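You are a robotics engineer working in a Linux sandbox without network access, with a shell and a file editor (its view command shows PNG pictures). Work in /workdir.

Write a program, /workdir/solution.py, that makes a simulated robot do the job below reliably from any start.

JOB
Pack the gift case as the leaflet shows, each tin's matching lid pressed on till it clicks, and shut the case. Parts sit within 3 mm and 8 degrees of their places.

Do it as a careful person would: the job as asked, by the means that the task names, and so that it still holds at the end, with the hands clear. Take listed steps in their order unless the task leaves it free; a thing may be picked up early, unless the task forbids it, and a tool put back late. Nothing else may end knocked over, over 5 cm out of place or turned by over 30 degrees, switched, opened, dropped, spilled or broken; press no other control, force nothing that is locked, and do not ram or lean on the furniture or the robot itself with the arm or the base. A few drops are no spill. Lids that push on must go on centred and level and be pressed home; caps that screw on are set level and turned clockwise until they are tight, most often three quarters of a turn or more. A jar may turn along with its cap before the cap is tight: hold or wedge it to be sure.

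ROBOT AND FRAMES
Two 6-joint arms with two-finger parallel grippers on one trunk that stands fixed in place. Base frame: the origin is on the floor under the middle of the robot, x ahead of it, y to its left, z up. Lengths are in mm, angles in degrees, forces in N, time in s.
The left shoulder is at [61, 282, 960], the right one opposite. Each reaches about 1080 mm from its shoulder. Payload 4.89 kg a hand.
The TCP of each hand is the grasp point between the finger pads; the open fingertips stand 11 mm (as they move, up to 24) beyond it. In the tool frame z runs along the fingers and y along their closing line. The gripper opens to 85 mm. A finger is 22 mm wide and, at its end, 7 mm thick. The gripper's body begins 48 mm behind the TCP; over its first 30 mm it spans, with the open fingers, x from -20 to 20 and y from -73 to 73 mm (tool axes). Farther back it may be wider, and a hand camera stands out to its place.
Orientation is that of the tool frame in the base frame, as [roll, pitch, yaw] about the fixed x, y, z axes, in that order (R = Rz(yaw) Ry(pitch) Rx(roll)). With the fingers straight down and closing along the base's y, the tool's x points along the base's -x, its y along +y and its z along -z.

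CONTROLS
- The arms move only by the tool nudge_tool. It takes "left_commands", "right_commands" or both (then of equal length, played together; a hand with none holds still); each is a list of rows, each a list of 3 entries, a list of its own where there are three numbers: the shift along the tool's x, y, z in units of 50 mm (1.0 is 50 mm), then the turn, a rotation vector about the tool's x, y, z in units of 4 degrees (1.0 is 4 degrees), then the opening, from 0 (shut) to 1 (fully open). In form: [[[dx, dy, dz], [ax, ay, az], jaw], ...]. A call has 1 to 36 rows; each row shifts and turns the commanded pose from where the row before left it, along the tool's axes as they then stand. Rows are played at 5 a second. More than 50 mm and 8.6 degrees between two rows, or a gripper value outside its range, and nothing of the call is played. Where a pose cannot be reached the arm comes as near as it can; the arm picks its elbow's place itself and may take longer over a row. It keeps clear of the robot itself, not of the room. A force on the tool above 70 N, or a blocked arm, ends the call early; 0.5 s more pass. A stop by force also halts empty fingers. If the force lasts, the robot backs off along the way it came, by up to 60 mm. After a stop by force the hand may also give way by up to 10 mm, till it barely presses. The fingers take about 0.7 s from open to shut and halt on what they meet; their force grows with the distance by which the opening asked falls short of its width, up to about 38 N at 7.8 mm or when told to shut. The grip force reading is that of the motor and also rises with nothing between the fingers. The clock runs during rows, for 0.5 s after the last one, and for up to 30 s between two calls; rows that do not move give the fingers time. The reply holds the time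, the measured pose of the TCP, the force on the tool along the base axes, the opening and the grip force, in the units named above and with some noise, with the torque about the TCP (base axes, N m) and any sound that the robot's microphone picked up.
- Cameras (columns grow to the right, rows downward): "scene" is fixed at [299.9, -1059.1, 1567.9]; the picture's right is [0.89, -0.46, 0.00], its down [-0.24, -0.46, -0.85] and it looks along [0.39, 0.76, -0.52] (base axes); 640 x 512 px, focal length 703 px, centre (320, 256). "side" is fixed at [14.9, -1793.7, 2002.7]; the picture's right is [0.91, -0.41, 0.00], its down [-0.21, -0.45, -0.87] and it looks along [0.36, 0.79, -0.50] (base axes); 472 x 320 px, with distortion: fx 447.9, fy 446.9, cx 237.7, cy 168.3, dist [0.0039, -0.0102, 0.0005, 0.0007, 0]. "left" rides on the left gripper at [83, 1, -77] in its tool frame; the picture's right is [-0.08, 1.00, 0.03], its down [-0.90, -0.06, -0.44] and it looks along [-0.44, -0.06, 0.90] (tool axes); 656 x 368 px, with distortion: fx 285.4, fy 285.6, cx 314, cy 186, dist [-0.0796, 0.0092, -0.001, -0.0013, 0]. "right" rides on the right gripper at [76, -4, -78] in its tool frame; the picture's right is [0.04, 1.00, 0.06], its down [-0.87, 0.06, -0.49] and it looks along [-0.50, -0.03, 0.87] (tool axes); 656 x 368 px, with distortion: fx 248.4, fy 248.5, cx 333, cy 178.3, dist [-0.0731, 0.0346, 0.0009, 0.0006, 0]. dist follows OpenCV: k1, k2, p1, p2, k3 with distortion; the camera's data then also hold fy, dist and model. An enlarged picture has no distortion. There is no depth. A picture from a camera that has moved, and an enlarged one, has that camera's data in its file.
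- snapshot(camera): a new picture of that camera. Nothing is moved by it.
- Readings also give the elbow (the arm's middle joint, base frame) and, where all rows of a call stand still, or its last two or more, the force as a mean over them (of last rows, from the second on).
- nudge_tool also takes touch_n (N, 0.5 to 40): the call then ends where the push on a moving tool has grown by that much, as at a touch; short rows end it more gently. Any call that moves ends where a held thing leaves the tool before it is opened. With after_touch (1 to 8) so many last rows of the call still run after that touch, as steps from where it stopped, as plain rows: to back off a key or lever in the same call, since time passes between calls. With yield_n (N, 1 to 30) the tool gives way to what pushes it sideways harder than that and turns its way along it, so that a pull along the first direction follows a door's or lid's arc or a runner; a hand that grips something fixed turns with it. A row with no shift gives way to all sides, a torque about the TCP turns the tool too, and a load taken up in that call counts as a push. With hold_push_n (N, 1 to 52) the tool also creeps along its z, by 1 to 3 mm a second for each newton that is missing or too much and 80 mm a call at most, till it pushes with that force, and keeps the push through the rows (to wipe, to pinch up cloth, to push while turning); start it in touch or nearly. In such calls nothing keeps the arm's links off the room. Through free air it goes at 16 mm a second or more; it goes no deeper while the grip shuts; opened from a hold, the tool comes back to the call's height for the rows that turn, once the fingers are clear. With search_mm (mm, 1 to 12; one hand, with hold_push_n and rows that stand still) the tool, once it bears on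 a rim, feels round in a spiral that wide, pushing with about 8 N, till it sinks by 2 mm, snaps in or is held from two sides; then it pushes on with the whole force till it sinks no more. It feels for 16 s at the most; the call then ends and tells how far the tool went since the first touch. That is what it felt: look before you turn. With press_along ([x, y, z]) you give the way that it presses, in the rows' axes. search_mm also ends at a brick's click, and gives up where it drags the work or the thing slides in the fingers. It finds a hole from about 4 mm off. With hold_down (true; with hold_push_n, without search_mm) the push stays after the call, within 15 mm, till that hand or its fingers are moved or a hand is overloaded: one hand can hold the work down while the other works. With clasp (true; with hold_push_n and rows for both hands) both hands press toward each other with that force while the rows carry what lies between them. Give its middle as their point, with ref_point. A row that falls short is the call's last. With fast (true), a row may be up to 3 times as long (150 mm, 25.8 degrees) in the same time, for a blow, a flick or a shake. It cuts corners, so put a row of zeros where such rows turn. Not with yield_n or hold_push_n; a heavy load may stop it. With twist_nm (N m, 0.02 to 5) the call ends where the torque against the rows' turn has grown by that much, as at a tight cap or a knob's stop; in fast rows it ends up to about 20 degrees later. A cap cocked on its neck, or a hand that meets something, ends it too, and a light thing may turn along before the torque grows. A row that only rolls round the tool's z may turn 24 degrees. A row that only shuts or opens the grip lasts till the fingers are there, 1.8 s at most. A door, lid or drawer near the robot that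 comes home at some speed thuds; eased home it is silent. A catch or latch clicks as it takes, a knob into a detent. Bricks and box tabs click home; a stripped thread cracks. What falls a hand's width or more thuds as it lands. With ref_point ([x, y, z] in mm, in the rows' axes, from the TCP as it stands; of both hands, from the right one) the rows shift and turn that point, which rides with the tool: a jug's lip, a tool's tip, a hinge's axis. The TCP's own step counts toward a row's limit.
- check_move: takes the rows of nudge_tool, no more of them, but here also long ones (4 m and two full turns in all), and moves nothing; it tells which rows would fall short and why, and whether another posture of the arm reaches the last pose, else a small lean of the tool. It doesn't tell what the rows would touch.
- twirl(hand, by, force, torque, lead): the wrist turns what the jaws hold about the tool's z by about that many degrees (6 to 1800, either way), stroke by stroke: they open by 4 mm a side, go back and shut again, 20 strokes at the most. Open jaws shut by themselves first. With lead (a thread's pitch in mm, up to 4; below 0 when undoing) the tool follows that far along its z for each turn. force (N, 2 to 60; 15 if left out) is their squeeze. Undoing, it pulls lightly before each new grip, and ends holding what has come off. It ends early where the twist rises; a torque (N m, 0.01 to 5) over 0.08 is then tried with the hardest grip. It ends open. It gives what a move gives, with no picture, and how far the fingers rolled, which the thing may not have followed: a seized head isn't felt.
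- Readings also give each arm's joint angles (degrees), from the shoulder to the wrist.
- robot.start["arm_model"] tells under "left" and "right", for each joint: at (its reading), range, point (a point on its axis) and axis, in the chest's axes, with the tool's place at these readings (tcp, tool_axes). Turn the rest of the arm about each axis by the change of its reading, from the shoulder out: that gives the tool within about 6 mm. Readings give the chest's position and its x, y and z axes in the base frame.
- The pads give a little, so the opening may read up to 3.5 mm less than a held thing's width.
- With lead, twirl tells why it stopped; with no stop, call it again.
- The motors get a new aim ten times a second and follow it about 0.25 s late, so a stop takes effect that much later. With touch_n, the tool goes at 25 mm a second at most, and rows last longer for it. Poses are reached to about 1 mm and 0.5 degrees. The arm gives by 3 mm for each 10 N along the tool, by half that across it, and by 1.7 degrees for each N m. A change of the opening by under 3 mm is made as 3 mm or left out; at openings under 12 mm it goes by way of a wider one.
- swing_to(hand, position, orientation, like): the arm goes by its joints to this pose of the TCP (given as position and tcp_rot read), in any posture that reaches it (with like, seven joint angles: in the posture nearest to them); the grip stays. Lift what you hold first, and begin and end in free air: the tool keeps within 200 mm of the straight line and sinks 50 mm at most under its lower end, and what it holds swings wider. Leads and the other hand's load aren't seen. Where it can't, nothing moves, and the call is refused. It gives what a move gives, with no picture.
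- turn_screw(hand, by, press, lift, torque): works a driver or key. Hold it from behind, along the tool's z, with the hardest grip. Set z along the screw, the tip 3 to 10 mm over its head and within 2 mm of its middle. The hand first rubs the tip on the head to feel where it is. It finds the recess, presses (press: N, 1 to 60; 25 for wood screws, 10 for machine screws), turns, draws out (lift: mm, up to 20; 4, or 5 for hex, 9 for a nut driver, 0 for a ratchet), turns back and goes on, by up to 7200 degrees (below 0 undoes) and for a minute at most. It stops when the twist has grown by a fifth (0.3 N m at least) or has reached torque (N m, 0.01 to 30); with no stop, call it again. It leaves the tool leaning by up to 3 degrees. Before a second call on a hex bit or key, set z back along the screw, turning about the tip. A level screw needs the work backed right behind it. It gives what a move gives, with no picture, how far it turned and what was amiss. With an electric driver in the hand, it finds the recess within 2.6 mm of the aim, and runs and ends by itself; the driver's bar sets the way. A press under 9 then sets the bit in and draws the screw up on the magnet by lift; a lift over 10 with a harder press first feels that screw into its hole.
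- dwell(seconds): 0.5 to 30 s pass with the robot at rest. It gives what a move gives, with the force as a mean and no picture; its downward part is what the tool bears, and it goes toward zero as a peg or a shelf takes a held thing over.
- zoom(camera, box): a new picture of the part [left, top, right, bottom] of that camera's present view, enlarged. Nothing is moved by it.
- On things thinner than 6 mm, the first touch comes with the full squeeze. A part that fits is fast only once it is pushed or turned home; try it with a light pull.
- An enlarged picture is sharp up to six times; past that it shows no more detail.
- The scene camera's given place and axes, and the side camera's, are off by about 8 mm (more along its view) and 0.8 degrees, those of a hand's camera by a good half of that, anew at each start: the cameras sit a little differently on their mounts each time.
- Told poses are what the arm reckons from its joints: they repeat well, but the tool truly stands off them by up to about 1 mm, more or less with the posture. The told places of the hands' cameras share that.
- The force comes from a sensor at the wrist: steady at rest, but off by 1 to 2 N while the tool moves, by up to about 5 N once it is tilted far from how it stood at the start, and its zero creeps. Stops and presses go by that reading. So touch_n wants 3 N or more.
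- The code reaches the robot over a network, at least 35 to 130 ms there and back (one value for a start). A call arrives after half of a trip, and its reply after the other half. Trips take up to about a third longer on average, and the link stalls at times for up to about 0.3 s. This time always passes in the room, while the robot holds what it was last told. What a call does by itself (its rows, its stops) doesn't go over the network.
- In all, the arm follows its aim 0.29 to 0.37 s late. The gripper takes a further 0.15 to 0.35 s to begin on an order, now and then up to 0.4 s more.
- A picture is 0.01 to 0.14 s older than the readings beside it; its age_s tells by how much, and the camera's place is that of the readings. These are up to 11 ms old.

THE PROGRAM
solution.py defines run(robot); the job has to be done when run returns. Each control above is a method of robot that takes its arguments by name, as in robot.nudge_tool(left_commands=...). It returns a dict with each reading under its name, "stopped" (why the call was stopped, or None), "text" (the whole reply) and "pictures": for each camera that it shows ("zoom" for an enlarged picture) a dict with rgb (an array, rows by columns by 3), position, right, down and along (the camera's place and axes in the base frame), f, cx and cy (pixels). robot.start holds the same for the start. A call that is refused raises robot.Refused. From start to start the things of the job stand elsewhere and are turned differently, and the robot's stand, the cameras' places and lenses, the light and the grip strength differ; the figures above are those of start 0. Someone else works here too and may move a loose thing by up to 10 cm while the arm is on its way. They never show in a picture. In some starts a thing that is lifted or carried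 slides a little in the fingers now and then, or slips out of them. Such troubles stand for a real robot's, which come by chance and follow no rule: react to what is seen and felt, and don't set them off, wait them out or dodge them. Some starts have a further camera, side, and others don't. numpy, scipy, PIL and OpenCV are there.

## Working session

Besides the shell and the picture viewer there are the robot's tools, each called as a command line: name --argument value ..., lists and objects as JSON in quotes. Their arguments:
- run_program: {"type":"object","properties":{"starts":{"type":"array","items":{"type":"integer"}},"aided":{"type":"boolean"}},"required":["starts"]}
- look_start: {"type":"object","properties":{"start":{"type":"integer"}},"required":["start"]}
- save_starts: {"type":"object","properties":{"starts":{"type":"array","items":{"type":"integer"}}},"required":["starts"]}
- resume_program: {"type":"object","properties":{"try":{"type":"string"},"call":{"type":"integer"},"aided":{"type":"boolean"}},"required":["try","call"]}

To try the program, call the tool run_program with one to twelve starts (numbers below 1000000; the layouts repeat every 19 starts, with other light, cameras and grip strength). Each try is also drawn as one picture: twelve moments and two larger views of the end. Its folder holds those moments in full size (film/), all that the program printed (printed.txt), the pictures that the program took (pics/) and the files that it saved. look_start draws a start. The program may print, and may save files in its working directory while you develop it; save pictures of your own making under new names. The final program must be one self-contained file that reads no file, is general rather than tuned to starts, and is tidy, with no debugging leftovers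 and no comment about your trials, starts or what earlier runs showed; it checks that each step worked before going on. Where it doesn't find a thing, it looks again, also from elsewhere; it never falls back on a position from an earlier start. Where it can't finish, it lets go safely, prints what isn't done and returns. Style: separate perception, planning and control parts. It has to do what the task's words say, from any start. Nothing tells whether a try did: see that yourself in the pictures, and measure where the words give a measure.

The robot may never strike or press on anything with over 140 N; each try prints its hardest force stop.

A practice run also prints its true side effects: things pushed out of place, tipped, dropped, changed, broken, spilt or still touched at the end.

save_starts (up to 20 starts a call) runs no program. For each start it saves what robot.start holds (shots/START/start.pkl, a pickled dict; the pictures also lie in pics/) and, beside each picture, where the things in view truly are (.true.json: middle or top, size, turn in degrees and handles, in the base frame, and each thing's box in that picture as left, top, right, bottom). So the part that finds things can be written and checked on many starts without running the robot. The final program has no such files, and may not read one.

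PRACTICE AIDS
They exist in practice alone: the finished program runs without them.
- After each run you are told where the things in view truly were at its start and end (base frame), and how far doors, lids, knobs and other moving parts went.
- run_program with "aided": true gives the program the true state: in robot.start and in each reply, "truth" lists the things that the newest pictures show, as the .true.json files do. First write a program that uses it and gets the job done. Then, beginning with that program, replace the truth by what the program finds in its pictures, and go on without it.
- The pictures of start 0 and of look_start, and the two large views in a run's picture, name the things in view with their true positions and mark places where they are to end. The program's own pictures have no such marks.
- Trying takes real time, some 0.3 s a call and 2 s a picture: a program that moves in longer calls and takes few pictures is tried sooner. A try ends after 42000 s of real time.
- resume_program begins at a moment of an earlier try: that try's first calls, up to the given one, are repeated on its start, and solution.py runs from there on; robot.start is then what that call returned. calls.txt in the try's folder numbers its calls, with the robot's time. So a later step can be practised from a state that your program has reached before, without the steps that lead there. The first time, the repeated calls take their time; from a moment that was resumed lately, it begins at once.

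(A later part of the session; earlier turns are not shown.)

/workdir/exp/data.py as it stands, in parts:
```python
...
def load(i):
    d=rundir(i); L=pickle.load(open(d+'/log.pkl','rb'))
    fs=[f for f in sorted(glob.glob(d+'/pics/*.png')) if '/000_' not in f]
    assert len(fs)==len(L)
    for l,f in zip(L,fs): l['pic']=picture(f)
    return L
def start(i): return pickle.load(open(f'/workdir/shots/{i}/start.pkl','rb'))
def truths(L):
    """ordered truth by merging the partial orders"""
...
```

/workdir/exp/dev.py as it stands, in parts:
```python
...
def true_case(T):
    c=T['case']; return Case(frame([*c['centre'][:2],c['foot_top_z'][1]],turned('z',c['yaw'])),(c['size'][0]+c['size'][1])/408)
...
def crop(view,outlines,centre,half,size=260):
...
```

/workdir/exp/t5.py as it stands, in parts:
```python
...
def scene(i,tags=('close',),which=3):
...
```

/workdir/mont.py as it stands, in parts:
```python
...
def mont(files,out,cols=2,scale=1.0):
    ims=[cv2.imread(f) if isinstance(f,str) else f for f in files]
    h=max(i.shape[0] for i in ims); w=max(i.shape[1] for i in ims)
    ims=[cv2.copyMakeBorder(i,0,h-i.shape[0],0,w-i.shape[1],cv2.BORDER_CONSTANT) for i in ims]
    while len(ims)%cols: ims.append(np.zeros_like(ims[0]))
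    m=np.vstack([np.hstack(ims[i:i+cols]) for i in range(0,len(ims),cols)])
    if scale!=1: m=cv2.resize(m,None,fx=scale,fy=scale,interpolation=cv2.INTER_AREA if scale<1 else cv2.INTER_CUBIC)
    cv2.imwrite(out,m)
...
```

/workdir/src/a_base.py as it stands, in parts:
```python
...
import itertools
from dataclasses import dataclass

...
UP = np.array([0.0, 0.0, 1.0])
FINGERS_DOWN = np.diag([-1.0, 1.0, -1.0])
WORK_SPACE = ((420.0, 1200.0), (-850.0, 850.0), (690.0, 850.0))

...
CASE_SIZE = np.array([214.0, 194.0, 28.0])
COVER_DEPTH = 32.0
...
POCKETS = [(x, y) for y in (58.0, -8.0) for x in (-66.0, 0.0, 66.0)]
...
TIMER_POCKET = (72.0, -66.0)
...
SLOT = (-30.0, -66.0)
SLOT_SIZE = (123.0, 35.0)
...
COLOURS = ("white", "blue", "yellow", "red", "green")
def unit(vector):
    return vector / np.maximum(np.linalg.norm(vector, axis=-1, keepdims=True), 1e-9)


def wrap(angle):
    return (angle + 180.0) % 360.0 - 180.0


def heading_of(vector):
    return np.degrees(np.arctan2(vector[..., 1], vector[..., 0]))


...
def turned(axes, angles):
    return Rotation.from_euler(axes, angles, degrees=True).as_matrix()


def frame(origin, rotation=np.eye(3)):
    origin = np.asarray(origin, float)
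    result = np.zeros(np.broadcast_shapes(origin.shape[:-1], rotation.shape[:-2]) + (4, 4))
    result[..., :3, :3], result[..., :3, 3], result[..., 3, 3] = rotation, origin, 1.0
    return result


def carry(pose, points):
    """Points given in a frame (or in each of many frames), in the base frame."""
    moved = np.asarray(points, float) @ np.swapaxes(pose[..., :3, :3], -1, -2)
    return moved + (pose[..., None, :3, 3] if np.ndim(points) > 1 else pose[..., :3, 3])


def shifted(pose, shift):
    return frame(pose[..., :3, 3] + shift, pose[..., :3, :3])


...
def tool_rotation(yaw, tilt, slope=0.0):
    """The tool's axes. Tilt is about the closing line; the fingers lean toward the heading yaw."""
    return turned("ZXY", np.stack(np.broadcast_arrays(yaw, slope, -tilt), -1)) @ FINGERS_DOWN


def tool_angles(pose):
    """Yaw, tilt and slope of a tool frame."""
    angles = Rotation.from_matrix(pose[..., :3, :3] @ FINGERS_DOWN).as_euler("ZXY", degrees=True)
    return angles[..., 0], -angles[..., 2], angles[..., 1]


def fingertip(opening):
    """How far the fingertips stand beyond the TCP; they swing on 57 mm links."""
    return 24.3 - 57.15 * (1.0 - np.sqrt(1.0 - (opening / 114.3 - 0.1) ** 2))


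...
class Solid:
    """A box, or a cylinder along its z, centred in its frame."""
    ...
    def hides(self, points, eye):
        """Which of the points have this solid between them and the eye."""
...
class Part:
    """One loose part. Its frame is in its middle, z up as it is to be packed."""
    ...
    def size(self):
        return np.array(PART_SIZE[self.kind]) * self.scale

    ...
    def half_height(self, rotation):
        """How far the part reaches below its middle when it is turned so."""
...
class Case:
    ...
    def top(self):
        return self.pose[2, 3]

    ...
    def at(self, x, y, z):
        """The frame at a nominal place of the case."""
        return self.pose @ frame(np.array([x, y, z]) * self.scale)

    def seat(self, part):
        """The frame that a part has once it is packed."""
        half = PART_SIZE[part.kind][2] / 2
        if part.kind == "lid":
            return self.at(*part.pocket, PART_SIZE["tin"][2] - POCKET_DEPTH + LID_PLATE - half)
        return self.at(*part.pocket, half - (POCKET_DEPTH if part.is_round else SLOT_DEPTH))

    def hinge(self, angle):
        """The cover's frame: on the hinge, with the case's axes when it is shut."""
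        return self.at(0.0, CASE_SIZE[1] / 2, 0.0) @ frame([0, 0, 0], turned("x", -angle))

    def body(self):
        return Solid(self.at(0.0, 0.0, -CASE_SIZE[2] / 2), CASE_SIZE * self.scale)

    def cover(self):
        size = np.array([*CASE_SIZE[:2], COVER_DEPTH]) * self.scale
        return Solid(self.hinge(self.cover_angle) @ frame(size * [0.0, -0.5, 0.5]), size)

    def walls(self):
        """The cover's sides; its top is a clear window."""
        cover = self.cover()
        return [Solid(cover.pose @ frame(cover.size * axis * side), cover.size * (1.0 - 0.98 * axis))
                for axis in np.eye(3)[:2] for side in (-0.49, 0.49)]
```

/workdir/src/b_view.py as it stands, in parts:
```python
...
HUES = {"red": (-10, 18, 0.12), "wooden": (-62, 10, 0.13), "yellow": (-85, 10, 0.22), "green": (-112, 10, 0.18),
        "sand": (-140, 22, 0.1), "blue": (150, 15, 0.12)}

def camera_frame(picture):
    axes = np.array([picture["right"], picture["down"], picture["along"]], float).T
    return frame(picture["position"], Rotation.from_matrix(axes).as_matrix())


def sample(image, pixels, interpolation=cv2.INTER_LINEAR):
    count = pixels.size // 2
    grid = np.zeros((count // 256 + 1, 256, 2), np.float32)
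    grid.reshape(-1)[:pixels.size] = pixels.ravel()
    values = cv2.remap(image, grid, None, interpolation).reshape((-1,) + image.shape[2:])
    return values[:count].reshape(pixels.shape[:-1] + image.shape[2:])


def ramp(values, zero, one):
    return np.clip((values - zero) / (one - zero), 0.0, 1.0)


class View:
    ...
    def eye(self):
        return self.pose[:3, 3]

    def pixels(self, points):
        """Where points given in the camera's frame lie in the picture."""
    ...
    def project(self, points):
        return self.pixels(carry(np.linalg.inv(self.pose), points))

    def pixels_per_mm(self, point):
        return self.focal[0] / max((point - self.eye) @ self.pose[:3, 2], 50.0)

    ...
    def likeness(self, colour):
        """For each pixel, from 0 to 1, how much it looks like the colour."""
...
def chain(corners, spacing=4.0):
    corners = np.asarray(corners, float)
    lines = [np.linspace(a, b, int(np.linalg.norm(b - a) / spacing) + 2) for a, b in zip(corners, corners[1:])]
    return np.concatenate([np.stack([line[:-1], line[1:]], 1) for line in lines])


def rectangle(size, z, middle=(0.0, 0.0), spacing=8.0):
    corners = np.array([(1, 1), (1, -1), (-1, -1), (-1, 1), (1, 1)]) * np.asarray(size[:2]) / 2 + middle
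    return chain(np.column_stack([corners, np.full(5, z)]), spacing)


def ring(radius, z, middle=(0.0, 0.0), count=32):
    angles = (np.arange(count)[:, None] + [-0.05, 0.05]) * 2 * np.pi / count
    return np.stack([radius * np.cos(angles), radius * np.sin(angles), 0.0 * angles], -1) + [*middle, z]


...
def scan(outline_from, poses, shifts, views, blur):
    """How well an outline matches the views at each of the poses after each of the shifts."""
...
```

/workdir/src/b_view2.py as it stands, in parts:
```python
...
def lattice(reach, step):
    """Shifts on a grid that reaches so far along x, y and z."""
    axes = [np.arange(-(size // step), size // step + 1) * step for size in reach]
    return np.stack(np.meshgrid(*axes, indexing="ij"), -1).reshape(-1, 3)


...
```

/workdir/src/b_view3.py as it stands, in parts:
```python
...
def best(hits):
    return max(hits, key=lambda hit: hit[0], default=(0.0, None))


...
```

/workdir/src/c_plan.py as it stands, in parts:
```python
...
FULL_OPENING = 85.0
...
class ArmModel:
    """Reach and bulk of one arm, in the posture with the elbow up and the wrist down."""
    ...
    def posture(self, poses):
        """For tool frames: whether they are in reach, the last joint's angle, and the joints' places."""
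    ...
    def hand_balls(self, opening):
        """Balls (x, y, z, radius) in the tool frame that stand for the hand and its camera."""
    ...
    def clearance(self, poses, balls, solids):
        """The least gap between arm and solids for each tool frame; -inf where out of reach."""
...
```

View /workdir/view/m.png

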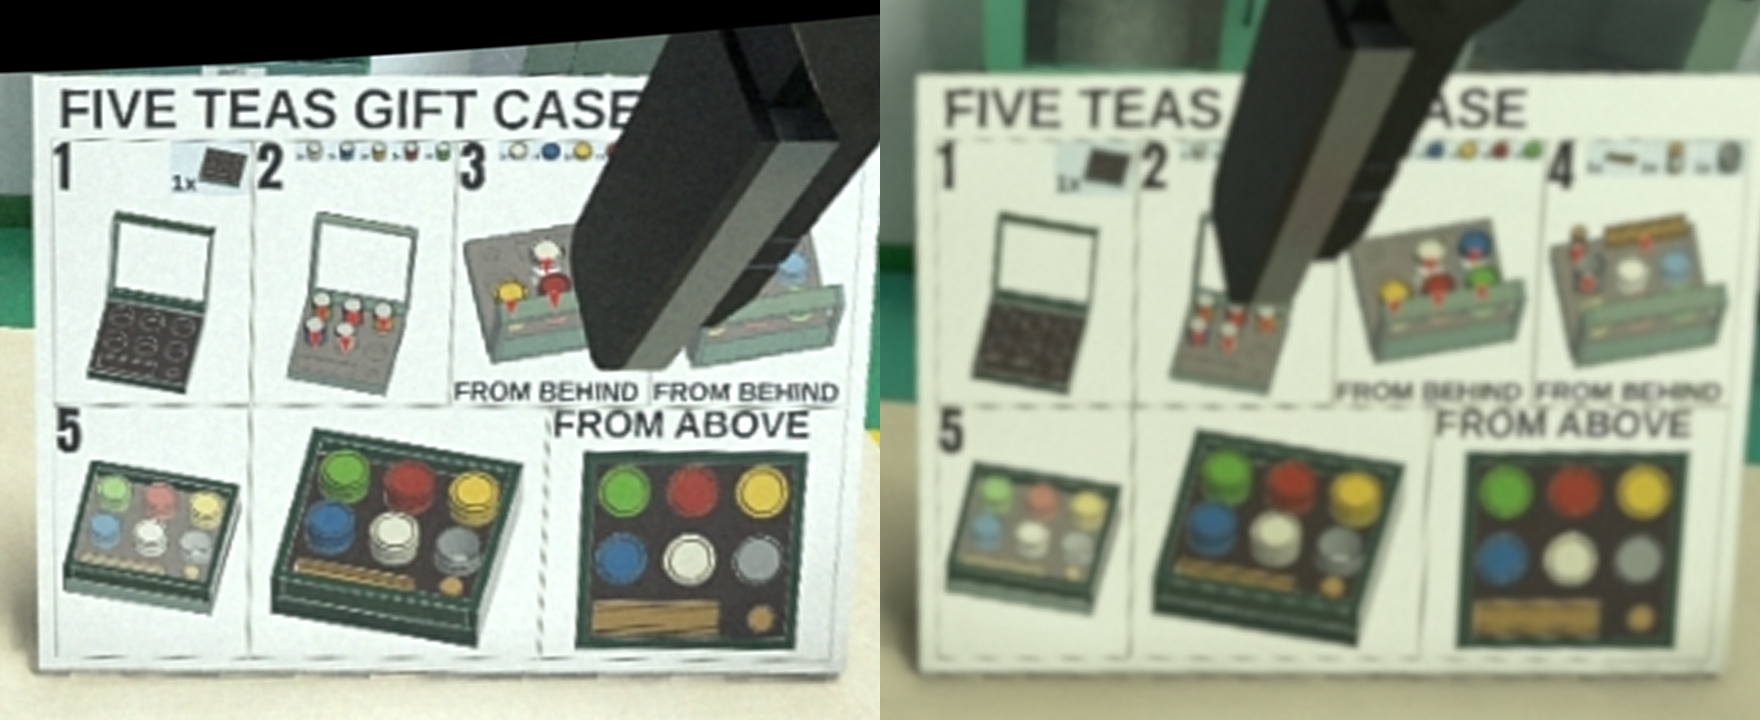

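```bash
cd /workdir && cat > src/b_view4.py <<'EOF'
# The leaflet, measured in the millimetres of its picture of the case from above.
SHEET_SIZE = np.array([780.0, 590.0, 12.0])
SHEET_MIDDLE = np.array([-240.0, 168.0, 0.0])
SHEET_FOOT = -122.0
SHEET_LEAN = 55.0


def blobs(view, colour):
    """The rays to the patches of a colour, and the patches' sizes in pixels."""
    _, _, stats, centres = cv2.connectedComponentsWithStats((view.likeness(colour) > 0.4).astype(np.uint8))
    areas = stats[:, cv2.CC_STAT_AREA]
    compact = (areas > 25) & (areas < 4000) & (areas > 0.5 * stats[:, 2] * stats[:, 3])
    return list(zip(view.rays(centres)[compact], np.sqrt(areas[compact])))


def leaflet_guesses(view, table, colours):
    """Frames, scales and pockets with which patches of the colours would be lids in the leaflet's plan."""
    layouts = np.array(list(itertools.permutations(POCKETS, len(colours))))
    centred = layouts - layouts.mean(1, keepdims=True)
    rotations = turned("xz", [(SHEET_LEAN, yaw) for yaw in range(-150, -29, 3)])
    for patches in itertools.product(*(blobs(view, colour) for colour in colours)):
        rays, sizes = (np.array(column) for column in zip(*patches))
        if sizes.max() > 1.8 * sizes.min() or np.ptp(rays, axis=0).max() * view.focal[0] > 5.0 * sizes.max():
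            continue
        local = rays @ rotations
        flat = local[..., :2] / np.maximum(-local[..., 2:], 0.05)
        spots = (flat - flat.mean(1, keepdims=True))[:, None]
        gain = np.maximum(np.sum(spots * centred, (2, 3)) / np.sum(centred ** 2, (1, 2)), 1e-9)
        misses = np.abs(spots / gain[..., None, None] - centred).max((2, 3))
        for layout in np.flatnonzero(misses.min(0) < 5.0):
            turn = np.argmin(misses[:, layout])
            middle = rotations[turn] @ np.append(flat[turn].mean(0) - gain[turn, layout] * layouts[layout].mean(0), -1.0)
            distance = (table - view.eye[2]) / (middle[2] + rotations[turn, 2, 1] * SHEET_FOOT * gain[turn, layout])
            yield frame(view.eye + middle * distance, rotations[turn]), gain[turn, layout] * distance, layouts[layout]


def read_leaflet(views, table):
    """The match, and the pocket of each colour together with the sheet, from the plan on the leaflet."""
    scoop = [(x, y) for x in np.arange(-50, 51, 20) + SLOT[0] for y in (SLOT[1] - 7, SLOT[1] + 7)]
    readings = []
    for view in views:
        for pose, scale, layout in leaflet_guesses(view, table, COLOURS[1:]):
            def mean_at(image, spots):
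                return sample(image * view.open, view.project(carry(pose, np.pad(spots, ((0, 0), (0, 1))) * scale))).mean()

            def greyness(pocket):
                return mean_at(view.likeness("foil") * view.rgb[..., 1], ring(10.0, 0.0, pocket)[:, 0, :2])

            pockets = dict(zip(COLOURS[1:], map(tuple, layout.tolist())))
            pockets["steel"], pockets["white"] = sorted(set(POCKETS) - set(pockets.values()), key=greyness)
            foam = mean_at(view.rgb[..., 1], [(-33.0, 25.0), (33.0, 25.0)]) + 1.0
            steel, white = greyness(pockets["steel"]) + 1.0, greyness(pockets["white"])
            match = (mean_at(view.likeness("wooden"), scoop + [TIMER_POCKET] * 4) * (0.35 < scale < 0.8)
                     * ramp(steel / foam, 1.2, 1.5) * ramp(white / steel, 1.05, 1.2))
            readings.append((match, (pockets, Solid(pose @ frame(SHEET_MIDDLE * scale), SHEET_SIZE * scale))))
    return best(readings)


EOF
python - <<'EOF'
s=open('/workdir/src/b_view.py').read()
s=s.replace('''    def pixels_per_mm(''','''    def rays(self, pixels):
        flat = cv2.undistortPoints(((pixels - self.centre) / self.focal)[:, None], np.eye(3), self.distortion)[:, 0]
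        return unit(np.column_stack([flat, np.ones(len(flat))])) @ self.pose[:3, :3].T

    def pixels_per_mm(''')
open('/workdir/src/b_view.py','w').write(s)
EOF
cd exp && python - <<'EOF'
from t5 import *
std=dict(zip(('green','red','yellow','blue','white','steel'),POCKETS))
for i in range(19):
    L,T,case,parts,cams=scene(i,('survey','leaflet',),0); t=time.time(); R=[read_leaflet([l['view']],case.table) for l in L]
    m,(pk,sh)=best(R)
    print(i,' '.join('%.2f%s'%(r[0],'' if r[1] is None or r[1][0]==std else '!') for r in R),(sh.pose[:3,3]-T['leaflet']['centre']).round(),round(heading_of(sh.pose[:3,0])-T['leaflet']['yaw']),round(sh.size[0]-T['leaflet']['size'][0]),'%.1f'%(time.time()-t))
EOF
```

```text
0 0.33 0.00 0.92 0.00 0.91 0.92 0.00 0.00 0.87 0.92 [-8.  7. -3.] 1 2 0.5
1 0.00 0.00 0.72 0.00 0.97 0.00 0.97 0.97 0.99 0.98 [ 2. -1. -1.] -1 11 0.4
2 0.00 0.00 0.86 0.00 0.96 0.00 0.96 0.97 0.98 0.97 [ 5. -3. -2.] -2 11 0.4
3 0.00 0.00 0.00! 0.00 0.89 0.00 0.00 0.00 0.97 1.00 [ 1.  7. -2.] 0 11 0.4
4 0.00 0.00 0.00 0.00 0.00 0.00 0.83 0.00 0.37 0.97 [-2. -0. -2.] -1 9 0.4
5 0.00 0.00 0.39 0.91 0.00 0.00 0.93 0.00 0.37 0.98 [-4.  2. -2.] 0 13 0.5
6 0.00 0.00 0.23 0.00 0.00 0.95 0.00 0.00 0.88 0.94 [-6.  7. -4.] 1 3 0.4
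7 0.00 0.00 0.00 0.45 0.00 0.97 0.00 0.00! 0.50 0.98 [ 0. -3. -3.] -2 7 0.4
8 0.00 0.23 0.00! 0.00 0.00 0.00 0.00 0.00 0.61 0.69 [ 3.  7. -2.] -1 9 0.4
9 0.00 0.00 0.36 0.00 0.00 0.99 0.98 0.00 0.96 0.99 [-5.  7. -4.] 0 3 0.4
10 0.00 0.00 0.04 0.00 0.77 0.78 0.00 0.00 0.76 0.78 [-1. 10. -3.] -1 6 0.4
11 0.00 0.00 0.72 0.00 0.00 0.00 0.00 0.00 0.00 0.00 [-4.  2. -3.] 0 8 0.3
12 0.00 0.00 0.00 0.35 0.00 0.92 0.26 0.00 0.37 0.94 [-2.  3. -0.] 1 14 0.4
13 0.00 0.00 0.00 0.00 0.00 0.00 0.88 0.00 0.00 0.87 [-1.  3. -2.] -1 8 0.4
14 0.00 0.00! 0.00 0.00 0.00 0.91 0.86 0.91 0.90 0.90 [ 8.  3. -4.] -4 0 0.5
15 0.00 0.00 0.00 0.00 0.00 0.85 0.70 0.00 0.25 0.75 [ 0. -2. -6.] -3 -3 0.4
16 0.00 0.00 0.00! 0.00 0.89 0.91 0.00 0.86 0.86 0.90 [-5.  9. -3.] 1 9 0.5
17 0.00 0.00 0.01 0.00 0.90 0.87 0.20 0.00 0.22 0.87 [-1.  9. -3.] 1 7 0.5
18 0.00 0.00 0.00 0.00! 0.94 0.93 0.00 0.00! 0.34 0.93 [ 3.  5. -3.] -1 8 0.5
```

```bash
cd /workdir/exp && python - <<'EOF'
from t5 import *
ims=[]
for i in (11,8,15):
    L,T,case,parts,cams=scene(i,('leaflet',),0); v=L[1]['view']; c=np.array(T['leaflet']['centre'])-[50,80,70]
    ims.append(crop(v,[],c,130,250)); v.likeness('red')
    for k in('red','green','yellow','blue','wooden','foil'):
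        v.rgb=np.dstack([v.likeness(k)*255]*3); ims.append(crop(v,[],c,130,250))
mont.mont(ims,'../view/m.png',7,1)
EOF
```

```text
(no output)
```

View /workdir/view/m.png

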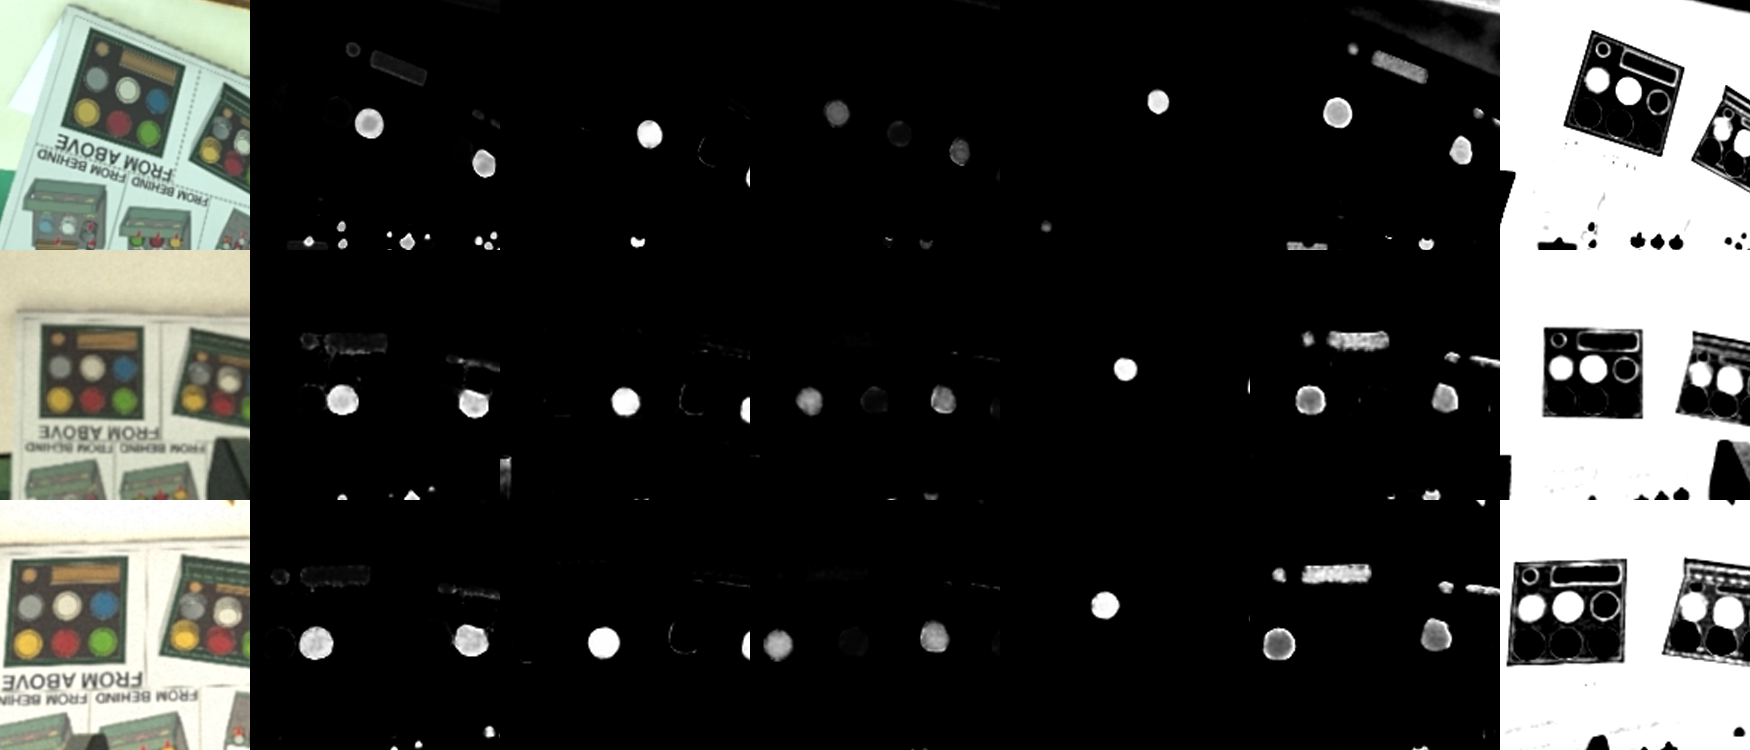

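```bash
cd /workdir && python - <<'EOF'
s=open('src/b_view.py').read()
s=s.replace('"sand": (-140, 22, 0.1),','"sand": (-140, 22, 0.1), "ochre": (-65, 20, 0.18),')
open('src/b_view.py','w').write(s)
s=open('src/b_view4.py').read()
s=s.replace('SHEET_LEAN = 55.0\n','SHEET_LEAN = 55.0\nINKS = {"blue": "blue", "yellow": "ochre", "red": "red", "green": "green"}\n').replace("leaflet_guesses(view, table, COLOURS[1:])","leaflet_guesses(view, table, INKS.values())").replace("zip(COLOURS[1:],","zip(INKS,").replace('likeness("wooden")','likeness("ochre")')
open('src/b_view4.py','w').write(s)
EOF
cd exp && python - <<'EOF'
from t5 import *
std=dict(zip(('green','red','yellow','blue','white','steel'),POCKETS))
S=[]
for i in range(19):
    L,T,case,parts,cams=scene(i,('survey','leaflet','case')); t=time.time(); R=[read_leaflet([l['view']],case.table) for l in L if l['tag']!='case']
    print(i,' '.join('%.2f%s'%(r[0],'' if r[1] is None or r[1][0]==std else '!') for r in R if r[0]>0.02))
    V=[l['view'] for l in L if l['tag']=='case']
    S.append(scan(lambda e:rectangle(SLOT_SIZE,0,SLOT)*case.scale,case.pose[None],np.outer(np.arange(0,22),-UP)*case.scale,V,.5)[0])
print(np.mean(S,0))
EOF
```

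```text
0 0.33 0.82 0.81 0.82 0.03 0.78 0.91
1 0.67 0.99 0.98 0.98 0.94 1.00
2 0.88 0.99 1.00 0.94 0.95 1.00
3 0.76 0.91 0.98
4 0.84 0.70 0.30 0.96
5 0.41 0.87 0.92 0.45 0.98
6 0.26 0.93 0.89 0.93
7 0.45 0.96 0.30 0.38 0.98
8 0.22 0.79 0.84
9 0.34 0.98 0.96 0.94 0.98
10 0.16 0.82 0.78 0.89 0.87
11 0.72 0.64 0.77 0.74
12 0.34 0.90 0.29 0.45 0.97
13 0.93 0.91
14 0.07 0.98 0.99 0.96 0.99 0.97
15 0.89 0.74 0.25 0.83
16 0.87 0.92 0.84 0.80 0.86
17 0.99 0.98 0.24 0.29 0.99
18 0.94 0.86 0.82 0.27 0.93
[0.68 0.66 0.62 0.57 0.52 0.49 0.46 0.45 0.44 0.44 0.42 0.41 0.39 0.37 0.35 0.33 0.32 0.31 0.3  0.29 0.28 0.27]
```

```bash
cd /workdir/exp && python - <<'EOF'
from t5 import *
S=[]
for i in range(0,19,2):
    L,T,case,parts,cams=scene(i,('case',))
    for l in L:
        v=l['view']; e=carry(np.linalg.inv(case.at(*SLOT,0)),v.eye)
        if abs(e[1])/e[2]>0.45:
            y=SLOT[1]-np.sign(e[1])*17.5; o=chain([(-80,y,0),(20,y,0)])*case.scale
            S.append(scan(lambda e:o,case.pose[None],np.outer(np.arange(0,22),-UP)*case.scale,[v],.5)[0])
print(len(S),np.mean(S,0))
EOF
```

```text
23 [0.62 0.59 0.52 0.45 0.4  0.4  0.44 0.5  0.56 0.58 0.56 0.51 0.44 0.36 0.3  0.25 0.22 0.2  0.18 0.17 0.16 0.14]
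```

```bash
cd /workdir && cat >> src/a_base.py <<'EOF'
def slab(height):
    """All that lies under a height."""
    return Solid(frame([0.0, 0.0, height - 500.0]), np.array([6000.0, 6000.0, 1000.0]))


@dataclass
class Bench:
    """What is known of the things on the bench. extent is a polygon that surely lies on its top."""
    case: Case
    sheet: Solid
    parts: list
    extent: np.ndarray = None

    @property
    def skyline(self):
        """The height that neither loose nor packed parts stand above."""
        return self.case.table + 54.0 * self.case.scale

    def floors(self):
        return [slab(self.case.table), self.case.body()]

    def uprights(self):
        return [self.case.cover(), self.sheet]

    def others(self, part):
        """The other parts, but for the tin that a lid belongs on."""
        return [other.solid() for other in self.parts if other is not part and other.pose is not None
                and not (other.packed and other.pocket == part.pocket)]

    def screens(self, part):
        """What may hide a part from sight."""
        return [self.case.body(), *self.case.walls(), self.sheet, *self.others(part)]

    def lift(self, part, pose):
        """How far a part has to rise from the pose to be carried."""
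        return max(30.0, self.skyline + 9.0 - pose[2, 3] + part.half_height(pose))


EOF
cat > src/c_plan2.py <<'EOF'
# How far the fingertips reach down a part's side.
GRIP_DEPTH = {"tin": 19.0, "lid": 10.4, "infuser": 17.0, "timer": 21.0, "scoop": 7.6}
RELEASE_GAP = 3.0
PAD_HALF_WIDTH = 11.0


@dataclass
class Access:
    """A tool frame at a part, the shift from there up into free air, and the opening on that way."""
    cost: float
    tool: np.ndarray
    way: np.ndarray
    opening: float

    @property
    def hover(self):
        return shifted(self.tool, self.way)


@dataclass
class Transfer:
    """How an arm takes a part and sets it down at the target."""
    cost: float
    side: str
    pick: Access
    target: np.ndarray


def cheapest(plans):
    return min((plan for plan in plans if plan), key=lambda plan: plan.cost, default=None)


def alike(part, pose, step=10.0):
    """The frames in which the part looks as it does in this one."""
    return pose @ frame([0, 0, 0], turned("z", np.arange(0.0, 360.0, step if part.is_round else 180.0)[:, None]))


def part_balls(part, held):
    """Points round a part that has this frame in the tool."""
    rims = [ring(part.size[0] / 2, z, count=12) if part.is_round else rectangle(part.size, z, spacing=30.0)
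            for z in (-part.size[2] / 2, part.size[2] / 2)]
    return np.pad(carry(held, np.concatenate(rims)[:, 0]), ((0, 0), (0, 1)))


def tip_at(point, rotation, opening, cornering=1.0):
    """The tool frame with its fingertips' lowest part at the point: their edge, or in a tilt their corner."""
    rise = rotation[2, 0]
    anchor = rotation @ [-PAD_HALF_WIDTH * np.clip(rise * cornering, -1.0, 1.0), 0.0, fingertip(opening)]
    anchor[2] = rotation[2, 2] * fingertip(opening) - PAD_HALF_WIDTH * abs(rise)
    return frame(point - anchor, rotation)


def holds(part):
    """Ways to hold a part by its upper end, best first: costs and tool frames in the part's frame."""
    found = []
    for tilt, (depth, cornering, cost), along in itertools.product(
            range(-60, 51, 5), [(1.0, 1.5, 0.0), (1.0, 0.0, 25.0), (0.6, 1.5, 40.0)], [0] if part.is_round else [0, -25, 25]):
        point = np.array([along, 0.0, part.size[2] / 2 - depth * GRIP_DEPTH[part.kind] * part.scale])
        found.append((cost + abs(tilt) + abs(along), tip_at(point, tool_rotation(0.0, tilt), part.size[1], cornering)))
    return sorted(found, key=lambda hold: hold[0])


def access(model, bench, part, poses, hold, lean=np.zeros(3), gap=RELEASE_GAP):
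    """The best way for the hand to and from a part in one of the poses, or None."""
    opening = part.size[1] + 2 * gap
    way = (UP + lean) * bench.lift(part, poses[0])
    tools = poses @ hold
    opened = model.hand_balls(opening)
    hand = np.unique(np.vstack([opened, model.hand_balls(part.size[1])]), axis=0)
    tools = tools[(model.clearance(tools, hand, bench.floors()) > 0.8) & model.posture(shifted(tools, way))[0]]
    if not len(tools):
        return None
    laden = np.vstack([hand, part_balls(part, np.linalg.inv(hold)) - [0.0, 0.0, 0.0, 4.0]])
    path = np.concatenate([shifted(tools, way * share) for share in (0.0, 0.12, 0.3, 0.6, 1.0)])

    def room(balls, solids):
        return model.clearance(path, balls, solids).reshape(-1, len(tools)).min(0)

    to_parts, to_uprights = room(laden, bench.others(part)), room(laden, bench.uprights())
    costs = (5.0 * np.maximum(9.0 - to_parts, 0.0) + 2.0 * np.maximum(18.0 - to_uprights, 0.0)
             + 0.03 * np.abs(model.posture(tools)[1]) + 20.0 * np.linalg.norm(lean) + 4.0 * (8.0 - gap))
    costs[(to_parts < 1.0) | (to_uprights < 3.0)] = np.inf
    if lean.any():
        costs[room(opened, [part.solid()]) < 2.0] = np.inf
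    return Access(costs.min(), tools[np.argmin(costs)], way, opening) if np.isfinite(costs.min()) else None


def plan_transfer(models, bench, part, targets, by_foot=False):
    """The best way to bring a part to one of the targets, or None."""
    leans = [np.zeros(3), 0.7 * bench.case.pose[:3, 1], np.array([-0.5, 0.0, 0.0])]
    chosen, enough = None, np.inf
    for cost, hold in holds(part):
        if cost > enough:
            break
        hold = OVERTURN @ hold if by_foot else hold
        for side, model in models.items():
            place = access(model, bench, part, targets, hold)
            pick = None
            for lean in leans if place else []:
                pick = pick or cheapest(access(model, bench, part, alike(part, part.pose), hold, lean, gap)
                                        for gap in (8.0, 3.5))
            if pick:
                chosen = cheapest([chosen, Transfer(cost + pick.cost + place.cost, side, pick,
                                                    place.tool @ np.linalg.inv(hold))])
                enough = min(enough, cost + 15.0)
    return chosen


def free_spots(bench, part):
    """Roomy spots on the bench, those first that both arms reach with ease."""
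    spots = lattice((400.0, 800.0, 0.0), 20.0) + [np.mean(WORK_SPACE[0]), 0.0, bench.case.table + 10.0]
    spots = spots[[cv2.pointPolygonTest(bench.extent, spot[:2].tolist(), True) > 15.0 for spot in spots]]
    room = np.min([solid.distance(spots + UP * rise) for rise in (0.0, 100.0, 200.0)
                   for solid in [bench.case.body(), *bench.uprights(), *bench.others(part)]], axis=0) - part.size[0] / 2
    costs = np.hypot(spots[:, 0] - 700.0, spots[:, 1]) + 5.0 * np.maximum(70.0 - room, 0.0)
    costs[room < 20.0] = np.inf
    for _ in range(12):
        if np.isfinite(costs.min()):
            spot = spots[np.argmin(costs)]
            costs[np.linalg.norm(spots - spot, axis=1) < 70.0] = np.inf
            yield spot[:2]


def plan_step(models, bench, part):
    """The next transfer on a part's way to its seat, and whether it ends there.

    Where no one hold does it, the part is set down on the bench in between:
    upright if that can be, and else after a first quarter turn.
    """
    seats = alike(part, bench.case.seat(part))
    direct = plan_transfer(models, bench, part, seats)
    if direct:
        return direct, True
    for rest in (np.eye(3), turned("y", 90.0)):
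        upright = rest[2, 2] > 0.5
        if part.pose[2, 2] < -0.3 if upright else part.pose[2, 2] > 0.9:
            continue
        for spot in free_spots(bench, part):
            def resting(rotation):
                turns = turned("z", np.arange(0.0, 360.0, 15.0)[:, None]) @ rotation
                return frame([*spot, bench.case.table + part.half_height(rotation)], turns)

            targets = resting(rest) if upright else np.concatenate([resting(rest), resting(rest.T)])
            first = plan_transfer(models, bench, part, targets, by_foot=not upright and part.pose[2, 2] < 0.0)
            if first and plan_transfer(models, *supposing(bench, part, first.target), seats if upright else resting(np.eye(3))):
                return first, False
    return None, False


def supposing(bench, part, pose):
    """The bench and the part as they would be with the part in that pose."""
    moved = replace(part, pose=pose)
    return replace(bench, parts=[moved if other is part else other for other in bench.parts]), moved


def plan_look(model, bench, point, distance, swing):
    """A tool frame that shows the point from a distance, turned by about swing from the arm's line, or None."""
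    yaw, tilt = (grid.ravel() for grid in np.meshgrid(np.arange(-180.0, 180.0, 10.0), np.arange(-30.0, 36.0, 5.0)))
    rotations = tool_rotation(yaw, tilt)
    tools = frame(point - rotations @ carry(model.camera, [0.0, -0.1 * distance, distance]), rotations)
    eyes = (tools @ model.camera)[:, :3, 3]
    hidden = np.mean([bench.case.cover().hides(eyes, point + shift) for shift in lattice((25.0, 25.0, 0.0), 25.0)], axis=0)
    costs = np.abs(wrap(yaw - swing - heading_of(point - model.base))) + 2.0 * np.abs(tilt + 5.0) + 150.0 * hidden
    costs[model.clearance(tools, model.hand_balls(FULL_OPENING), [slab(bench.skyline), *bench.uprights()]) < 25.0] = np.inf
    return tools[np.argmin(costs)] if np.isfinite(costs.min()) else None


@dataclass
class Sweep:
    """The tool frames on which shut fingertips lead the cover down."""
    cost: float
    side: str
    tools: np.ndarray


def plan_sweep(models, bench):
    """The fingertips go round the hinge from behind the cover; nothing but they may meet it."""
    case = bench.case
    arc = np.arange(case.cover_angle + 18.0, 6.0, -4.0)
    tip = np.array([0.0, 0.0, fingertip(0.0)])
    sweeps = []
    for (side, model), across in itertools.product(models.items(), (0.0, -45.0, 45.0, -85.0, 85.0)):
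        points = np.array([carry(case.hinge(angle), np.array([across, -170.0, COVER_DEPTH]) * case.scale) for angle in arc])
        hand = model.hand_balls(0.0)
        rest = hand[hand[:, 2] < tip[2] - 50.0]
        for yaw, tilt in itertools.product(range(-180, 180, 15), range(-40, 41, 5)):
            rotation = tool_rotation(yaw, tilt)
            tools = frame(points - rotation @ tip, rotation)
            in_reach, roll, _ = model.posture(tools)
            inward = rotation[:, 2] @ case.pose[:3, :3]
            lean = np.degrees(np.arctan2(inward[1], -inward[2]))
            cost = (0.2 * abs(across) + 0.3 * abs(tilt) + abs(lean + 15.0) + 0.02 * abs(roll[0])
                    + 25.0 * abs(rotation[:, 1] @ case.pose[:3, 1]))
            if in_reach.all() and lean < 28.0:
                sweeps.append((Sweep(cost, side, tools), hand, rest))
    for sweep, hand, rest in sorted(sweeps, key=lambda entry: entry[0].cost):
        model = models[sweep.side]
        if (model.clearance(sweep.tools[:1], hand, [case.cover()])[0] > 6.0
                and model.clearance(sweep.tools, hand, [bench.sheet, slab(bench.skyline)]).min() > 8.0
                and leads_by_fingers(model, case, sweep.tools, hand, rest)):
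            return sweep
    return None


def leads_by_fingers(model, case, tools, hand, rest):
    pushed = replace(case)
    for tool in tools[:, None]:
        while pushed.cover_angle > 0.0 and model.clearance(tool, hand, [pushed.cover()])[0] < 0.0:
            pushed.cover_angle -= 0.5
        if model.clearance(tool, rest, [pushed.cover()])[0] < 6.0:
            return False
    return True


EOF
python - <<'EOF'
s=open('/workdir/src/a_base.py').read()
s=s.replace("from dataclasses import dataclass","from dataclasses import dataclass, replace").replace("WORK_SPACE =","OVERTURN = np.diag([-1.0, 1.0, -1.0, 1.0])\nWORK_SPACE =")
open('/workdir/src/a_base.py','w').write(s)
EOF
cd exp && cat > t9.py <<'EOF'
from dev import *
import pickle,os
std=dict(zip(('green','red','yellow','blue','white','steel'),POCKETS))
if not os.path.exists('/workdir/exp/layouts.pkl'):
    D={}
    for i in range(19):
        S=data.start(i)
        for p in S['pictures'].values(): p.pop('rgb')
        D[i]=(data.truths(data.load(i)),S)
    pickle.dump(D,open('/workdir/exp/layouts.pkl','wb'))
D=pickle.load(open('/workdir/exp/layouts.pkl','rb'))
def world(i):
    T,S=D[i]; case=true_case(T); parts=[]
    for k in [c+' tin' for c in COLOURS]+[c+' lid' for c in COLOURS]+['bamboo scoop','sand timer','steel infuser']:
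        t=T[k]; c,kind=k.split(); p=Part(kind,{'sand':'wooden','bamboo':'wooden'}.get(c,c),case.scale,std.get(c,SLOT if kind=='scoop' else TIMER_POCKET))
        p.pose=frame([*t['centre'][:2],case.table+p.size[2]/2],turned('z',t['yaw'])); parts.append(p)
    t=T['leaflet']; sheet=Solid(frame(t['centre'],turned('xz',(55,t['yaw']))),SHEET_SIZE*t['size'][0]/770)
    pts=np.vstack([[p.pose[:2,3] for p in parts],carry(case.pose,rectangle(CASE_SIZE*case.scale,0)[:,0])[:,:2]])
    bench=Bench(case,sheet,parts,cv2.convexHull(pts.astype(np.float32)))
    models={h:ArmModel(S['arm_model'][h],np.array(S['chest position']),np.linalg.inv(frame(S[h+'_position'],turned('xyz',S[h+'_tcp_rot'])))@camera_frame(S['pictures'][h])) for h in('left','right')}
    return bench,models
def simulate(bench,models):
    out=[]
    for p in bench.parts:
        s=p.colour[0]+p.kind[0]+':'
        for k in range(4):
            tr,final=plan_step(models,bench,p)
            if tr is None: s+='FAIL'; break
            s+='%s%d%s%s'%(tr.side[0].upper(),round(float(tool_angles(tr.pick.tool)[1])),'/' if tr.pick.way[:2].any() else '','(%d)'%tr.cost if tr.cost>75 else ''); p.pose=tr.target
            if final: break
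        p.pose=bench.case.seat(p); p.packed=True; out.append(s)
    sw=plan_sweep(models,bench)
    out.append('cover:FAIL' if sw is None else 'cover:%s%d(%d)'%(sw.side[0],round(float(tool_angles(sw.tools[0])[1])),sw.cost))
    return out
if __name__=='__main__':
    for i in map(int,sys.argv[1:]):
        t=time.time(); print(i,*[o for o in simulate(*world(i)) if not o.endswith((':L0',':R0'))],'%.0fs'%(time.time()-t),flush=True)
EOF
export OMP_NUM_THREADS=1 OPENBLAS_NUM_THREADS=1; python t9.py 0 && (python t9.py 1 2 3 4 5 6 7 8 9 > a.txt 2>&1 & python t9.py 10 11 12 13 14 15 16 17 18 > b.txt 2>&1; wait); cat a.txt b.txt
```

```text
0 yt:R5 bl:R25 rl:L-5 gl:L15 cover:l5(41) 11s
1 yt:L5 wl:L10 rl:R20 gl:L-5 cover:l10(37) 11s
2 wt:FAIL bt:L10 yt:L5 rl:R5 gl:R15 ws:L35(141) cover:FAIL 91s
3 bt:L5 yt:L5 yl:R5 rl:R15 gl:L10 ws:FAIL cover:FAIL 52s
4 wt:R5 bt:L20 yt:L5 gt:L-5 rl:R30/(84) gl:R-10 ws:R10 wt:L15 si:L5 cover:r15(4) 17s
5 wt:R20 bt:L15R0 yt:R5 rl:R-10 gl:R-10 wt:R30 cover:r15(6) 13s
6 yt:L20 wl:R20 yl:L15 rl:L35 gl:L15 wt:R10 si:L10 cover:l5(41) 8s
7 yt:R5 rt:R5 gt:R25 gl:R10 si:L10 cover:FAIL 8s
8 yt:L5 gt:L5 bl:L35 yl:L-5 gl:L5 ws:R35(83) cover:r-15(26) 8s
9 bt:L10 yt:L5 rl:R-10 gl:R-10 ws:R15 cover:l15(6) 9s
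10 wt:L20 yt:R10 rt:R15 yl:R10 rl:R-5 gl:R-5 wt:L40 si:L15 cover:l15(7) 15s
11 yt:L5 gl:R5 cover:FAIL 11s
12 wt:L35 yt:L5 rt:R10 gt:R15 gl:FAIL ws:R10 cover:r15(8) 125s
13 wt:L10 bt:L15 yt:L5 gt:L20 bl:L15 yl:R15 gl:L35 ws:R0L10 cover:l-15(23) 8s
14 yt:L5 yl:L5 rl:L-5 gl:L-5 ws:L10 cover:FAIL 8s
15 bt:L5 yt:L5 gt:R40(127) rl:R-5 gl:R-5 wt:L15 si:L10 cover:l15(7) 14s
16 bt:R45 yt:L-20/ wl:L20/(80) bl:R15 yl:R-15(108) rl:L-10 gl:R25(89) ws:R10L40(98) wt:L5 cover:l15(5) 24s
17 yt:L10 gt:R5 wl:R35(82) yl:R-10 gl:R15/ ws:R10/ si:R5 cover:r-15(6) 20s
18 yt:L5 rt:L30 cover:r10(47) 11s
```

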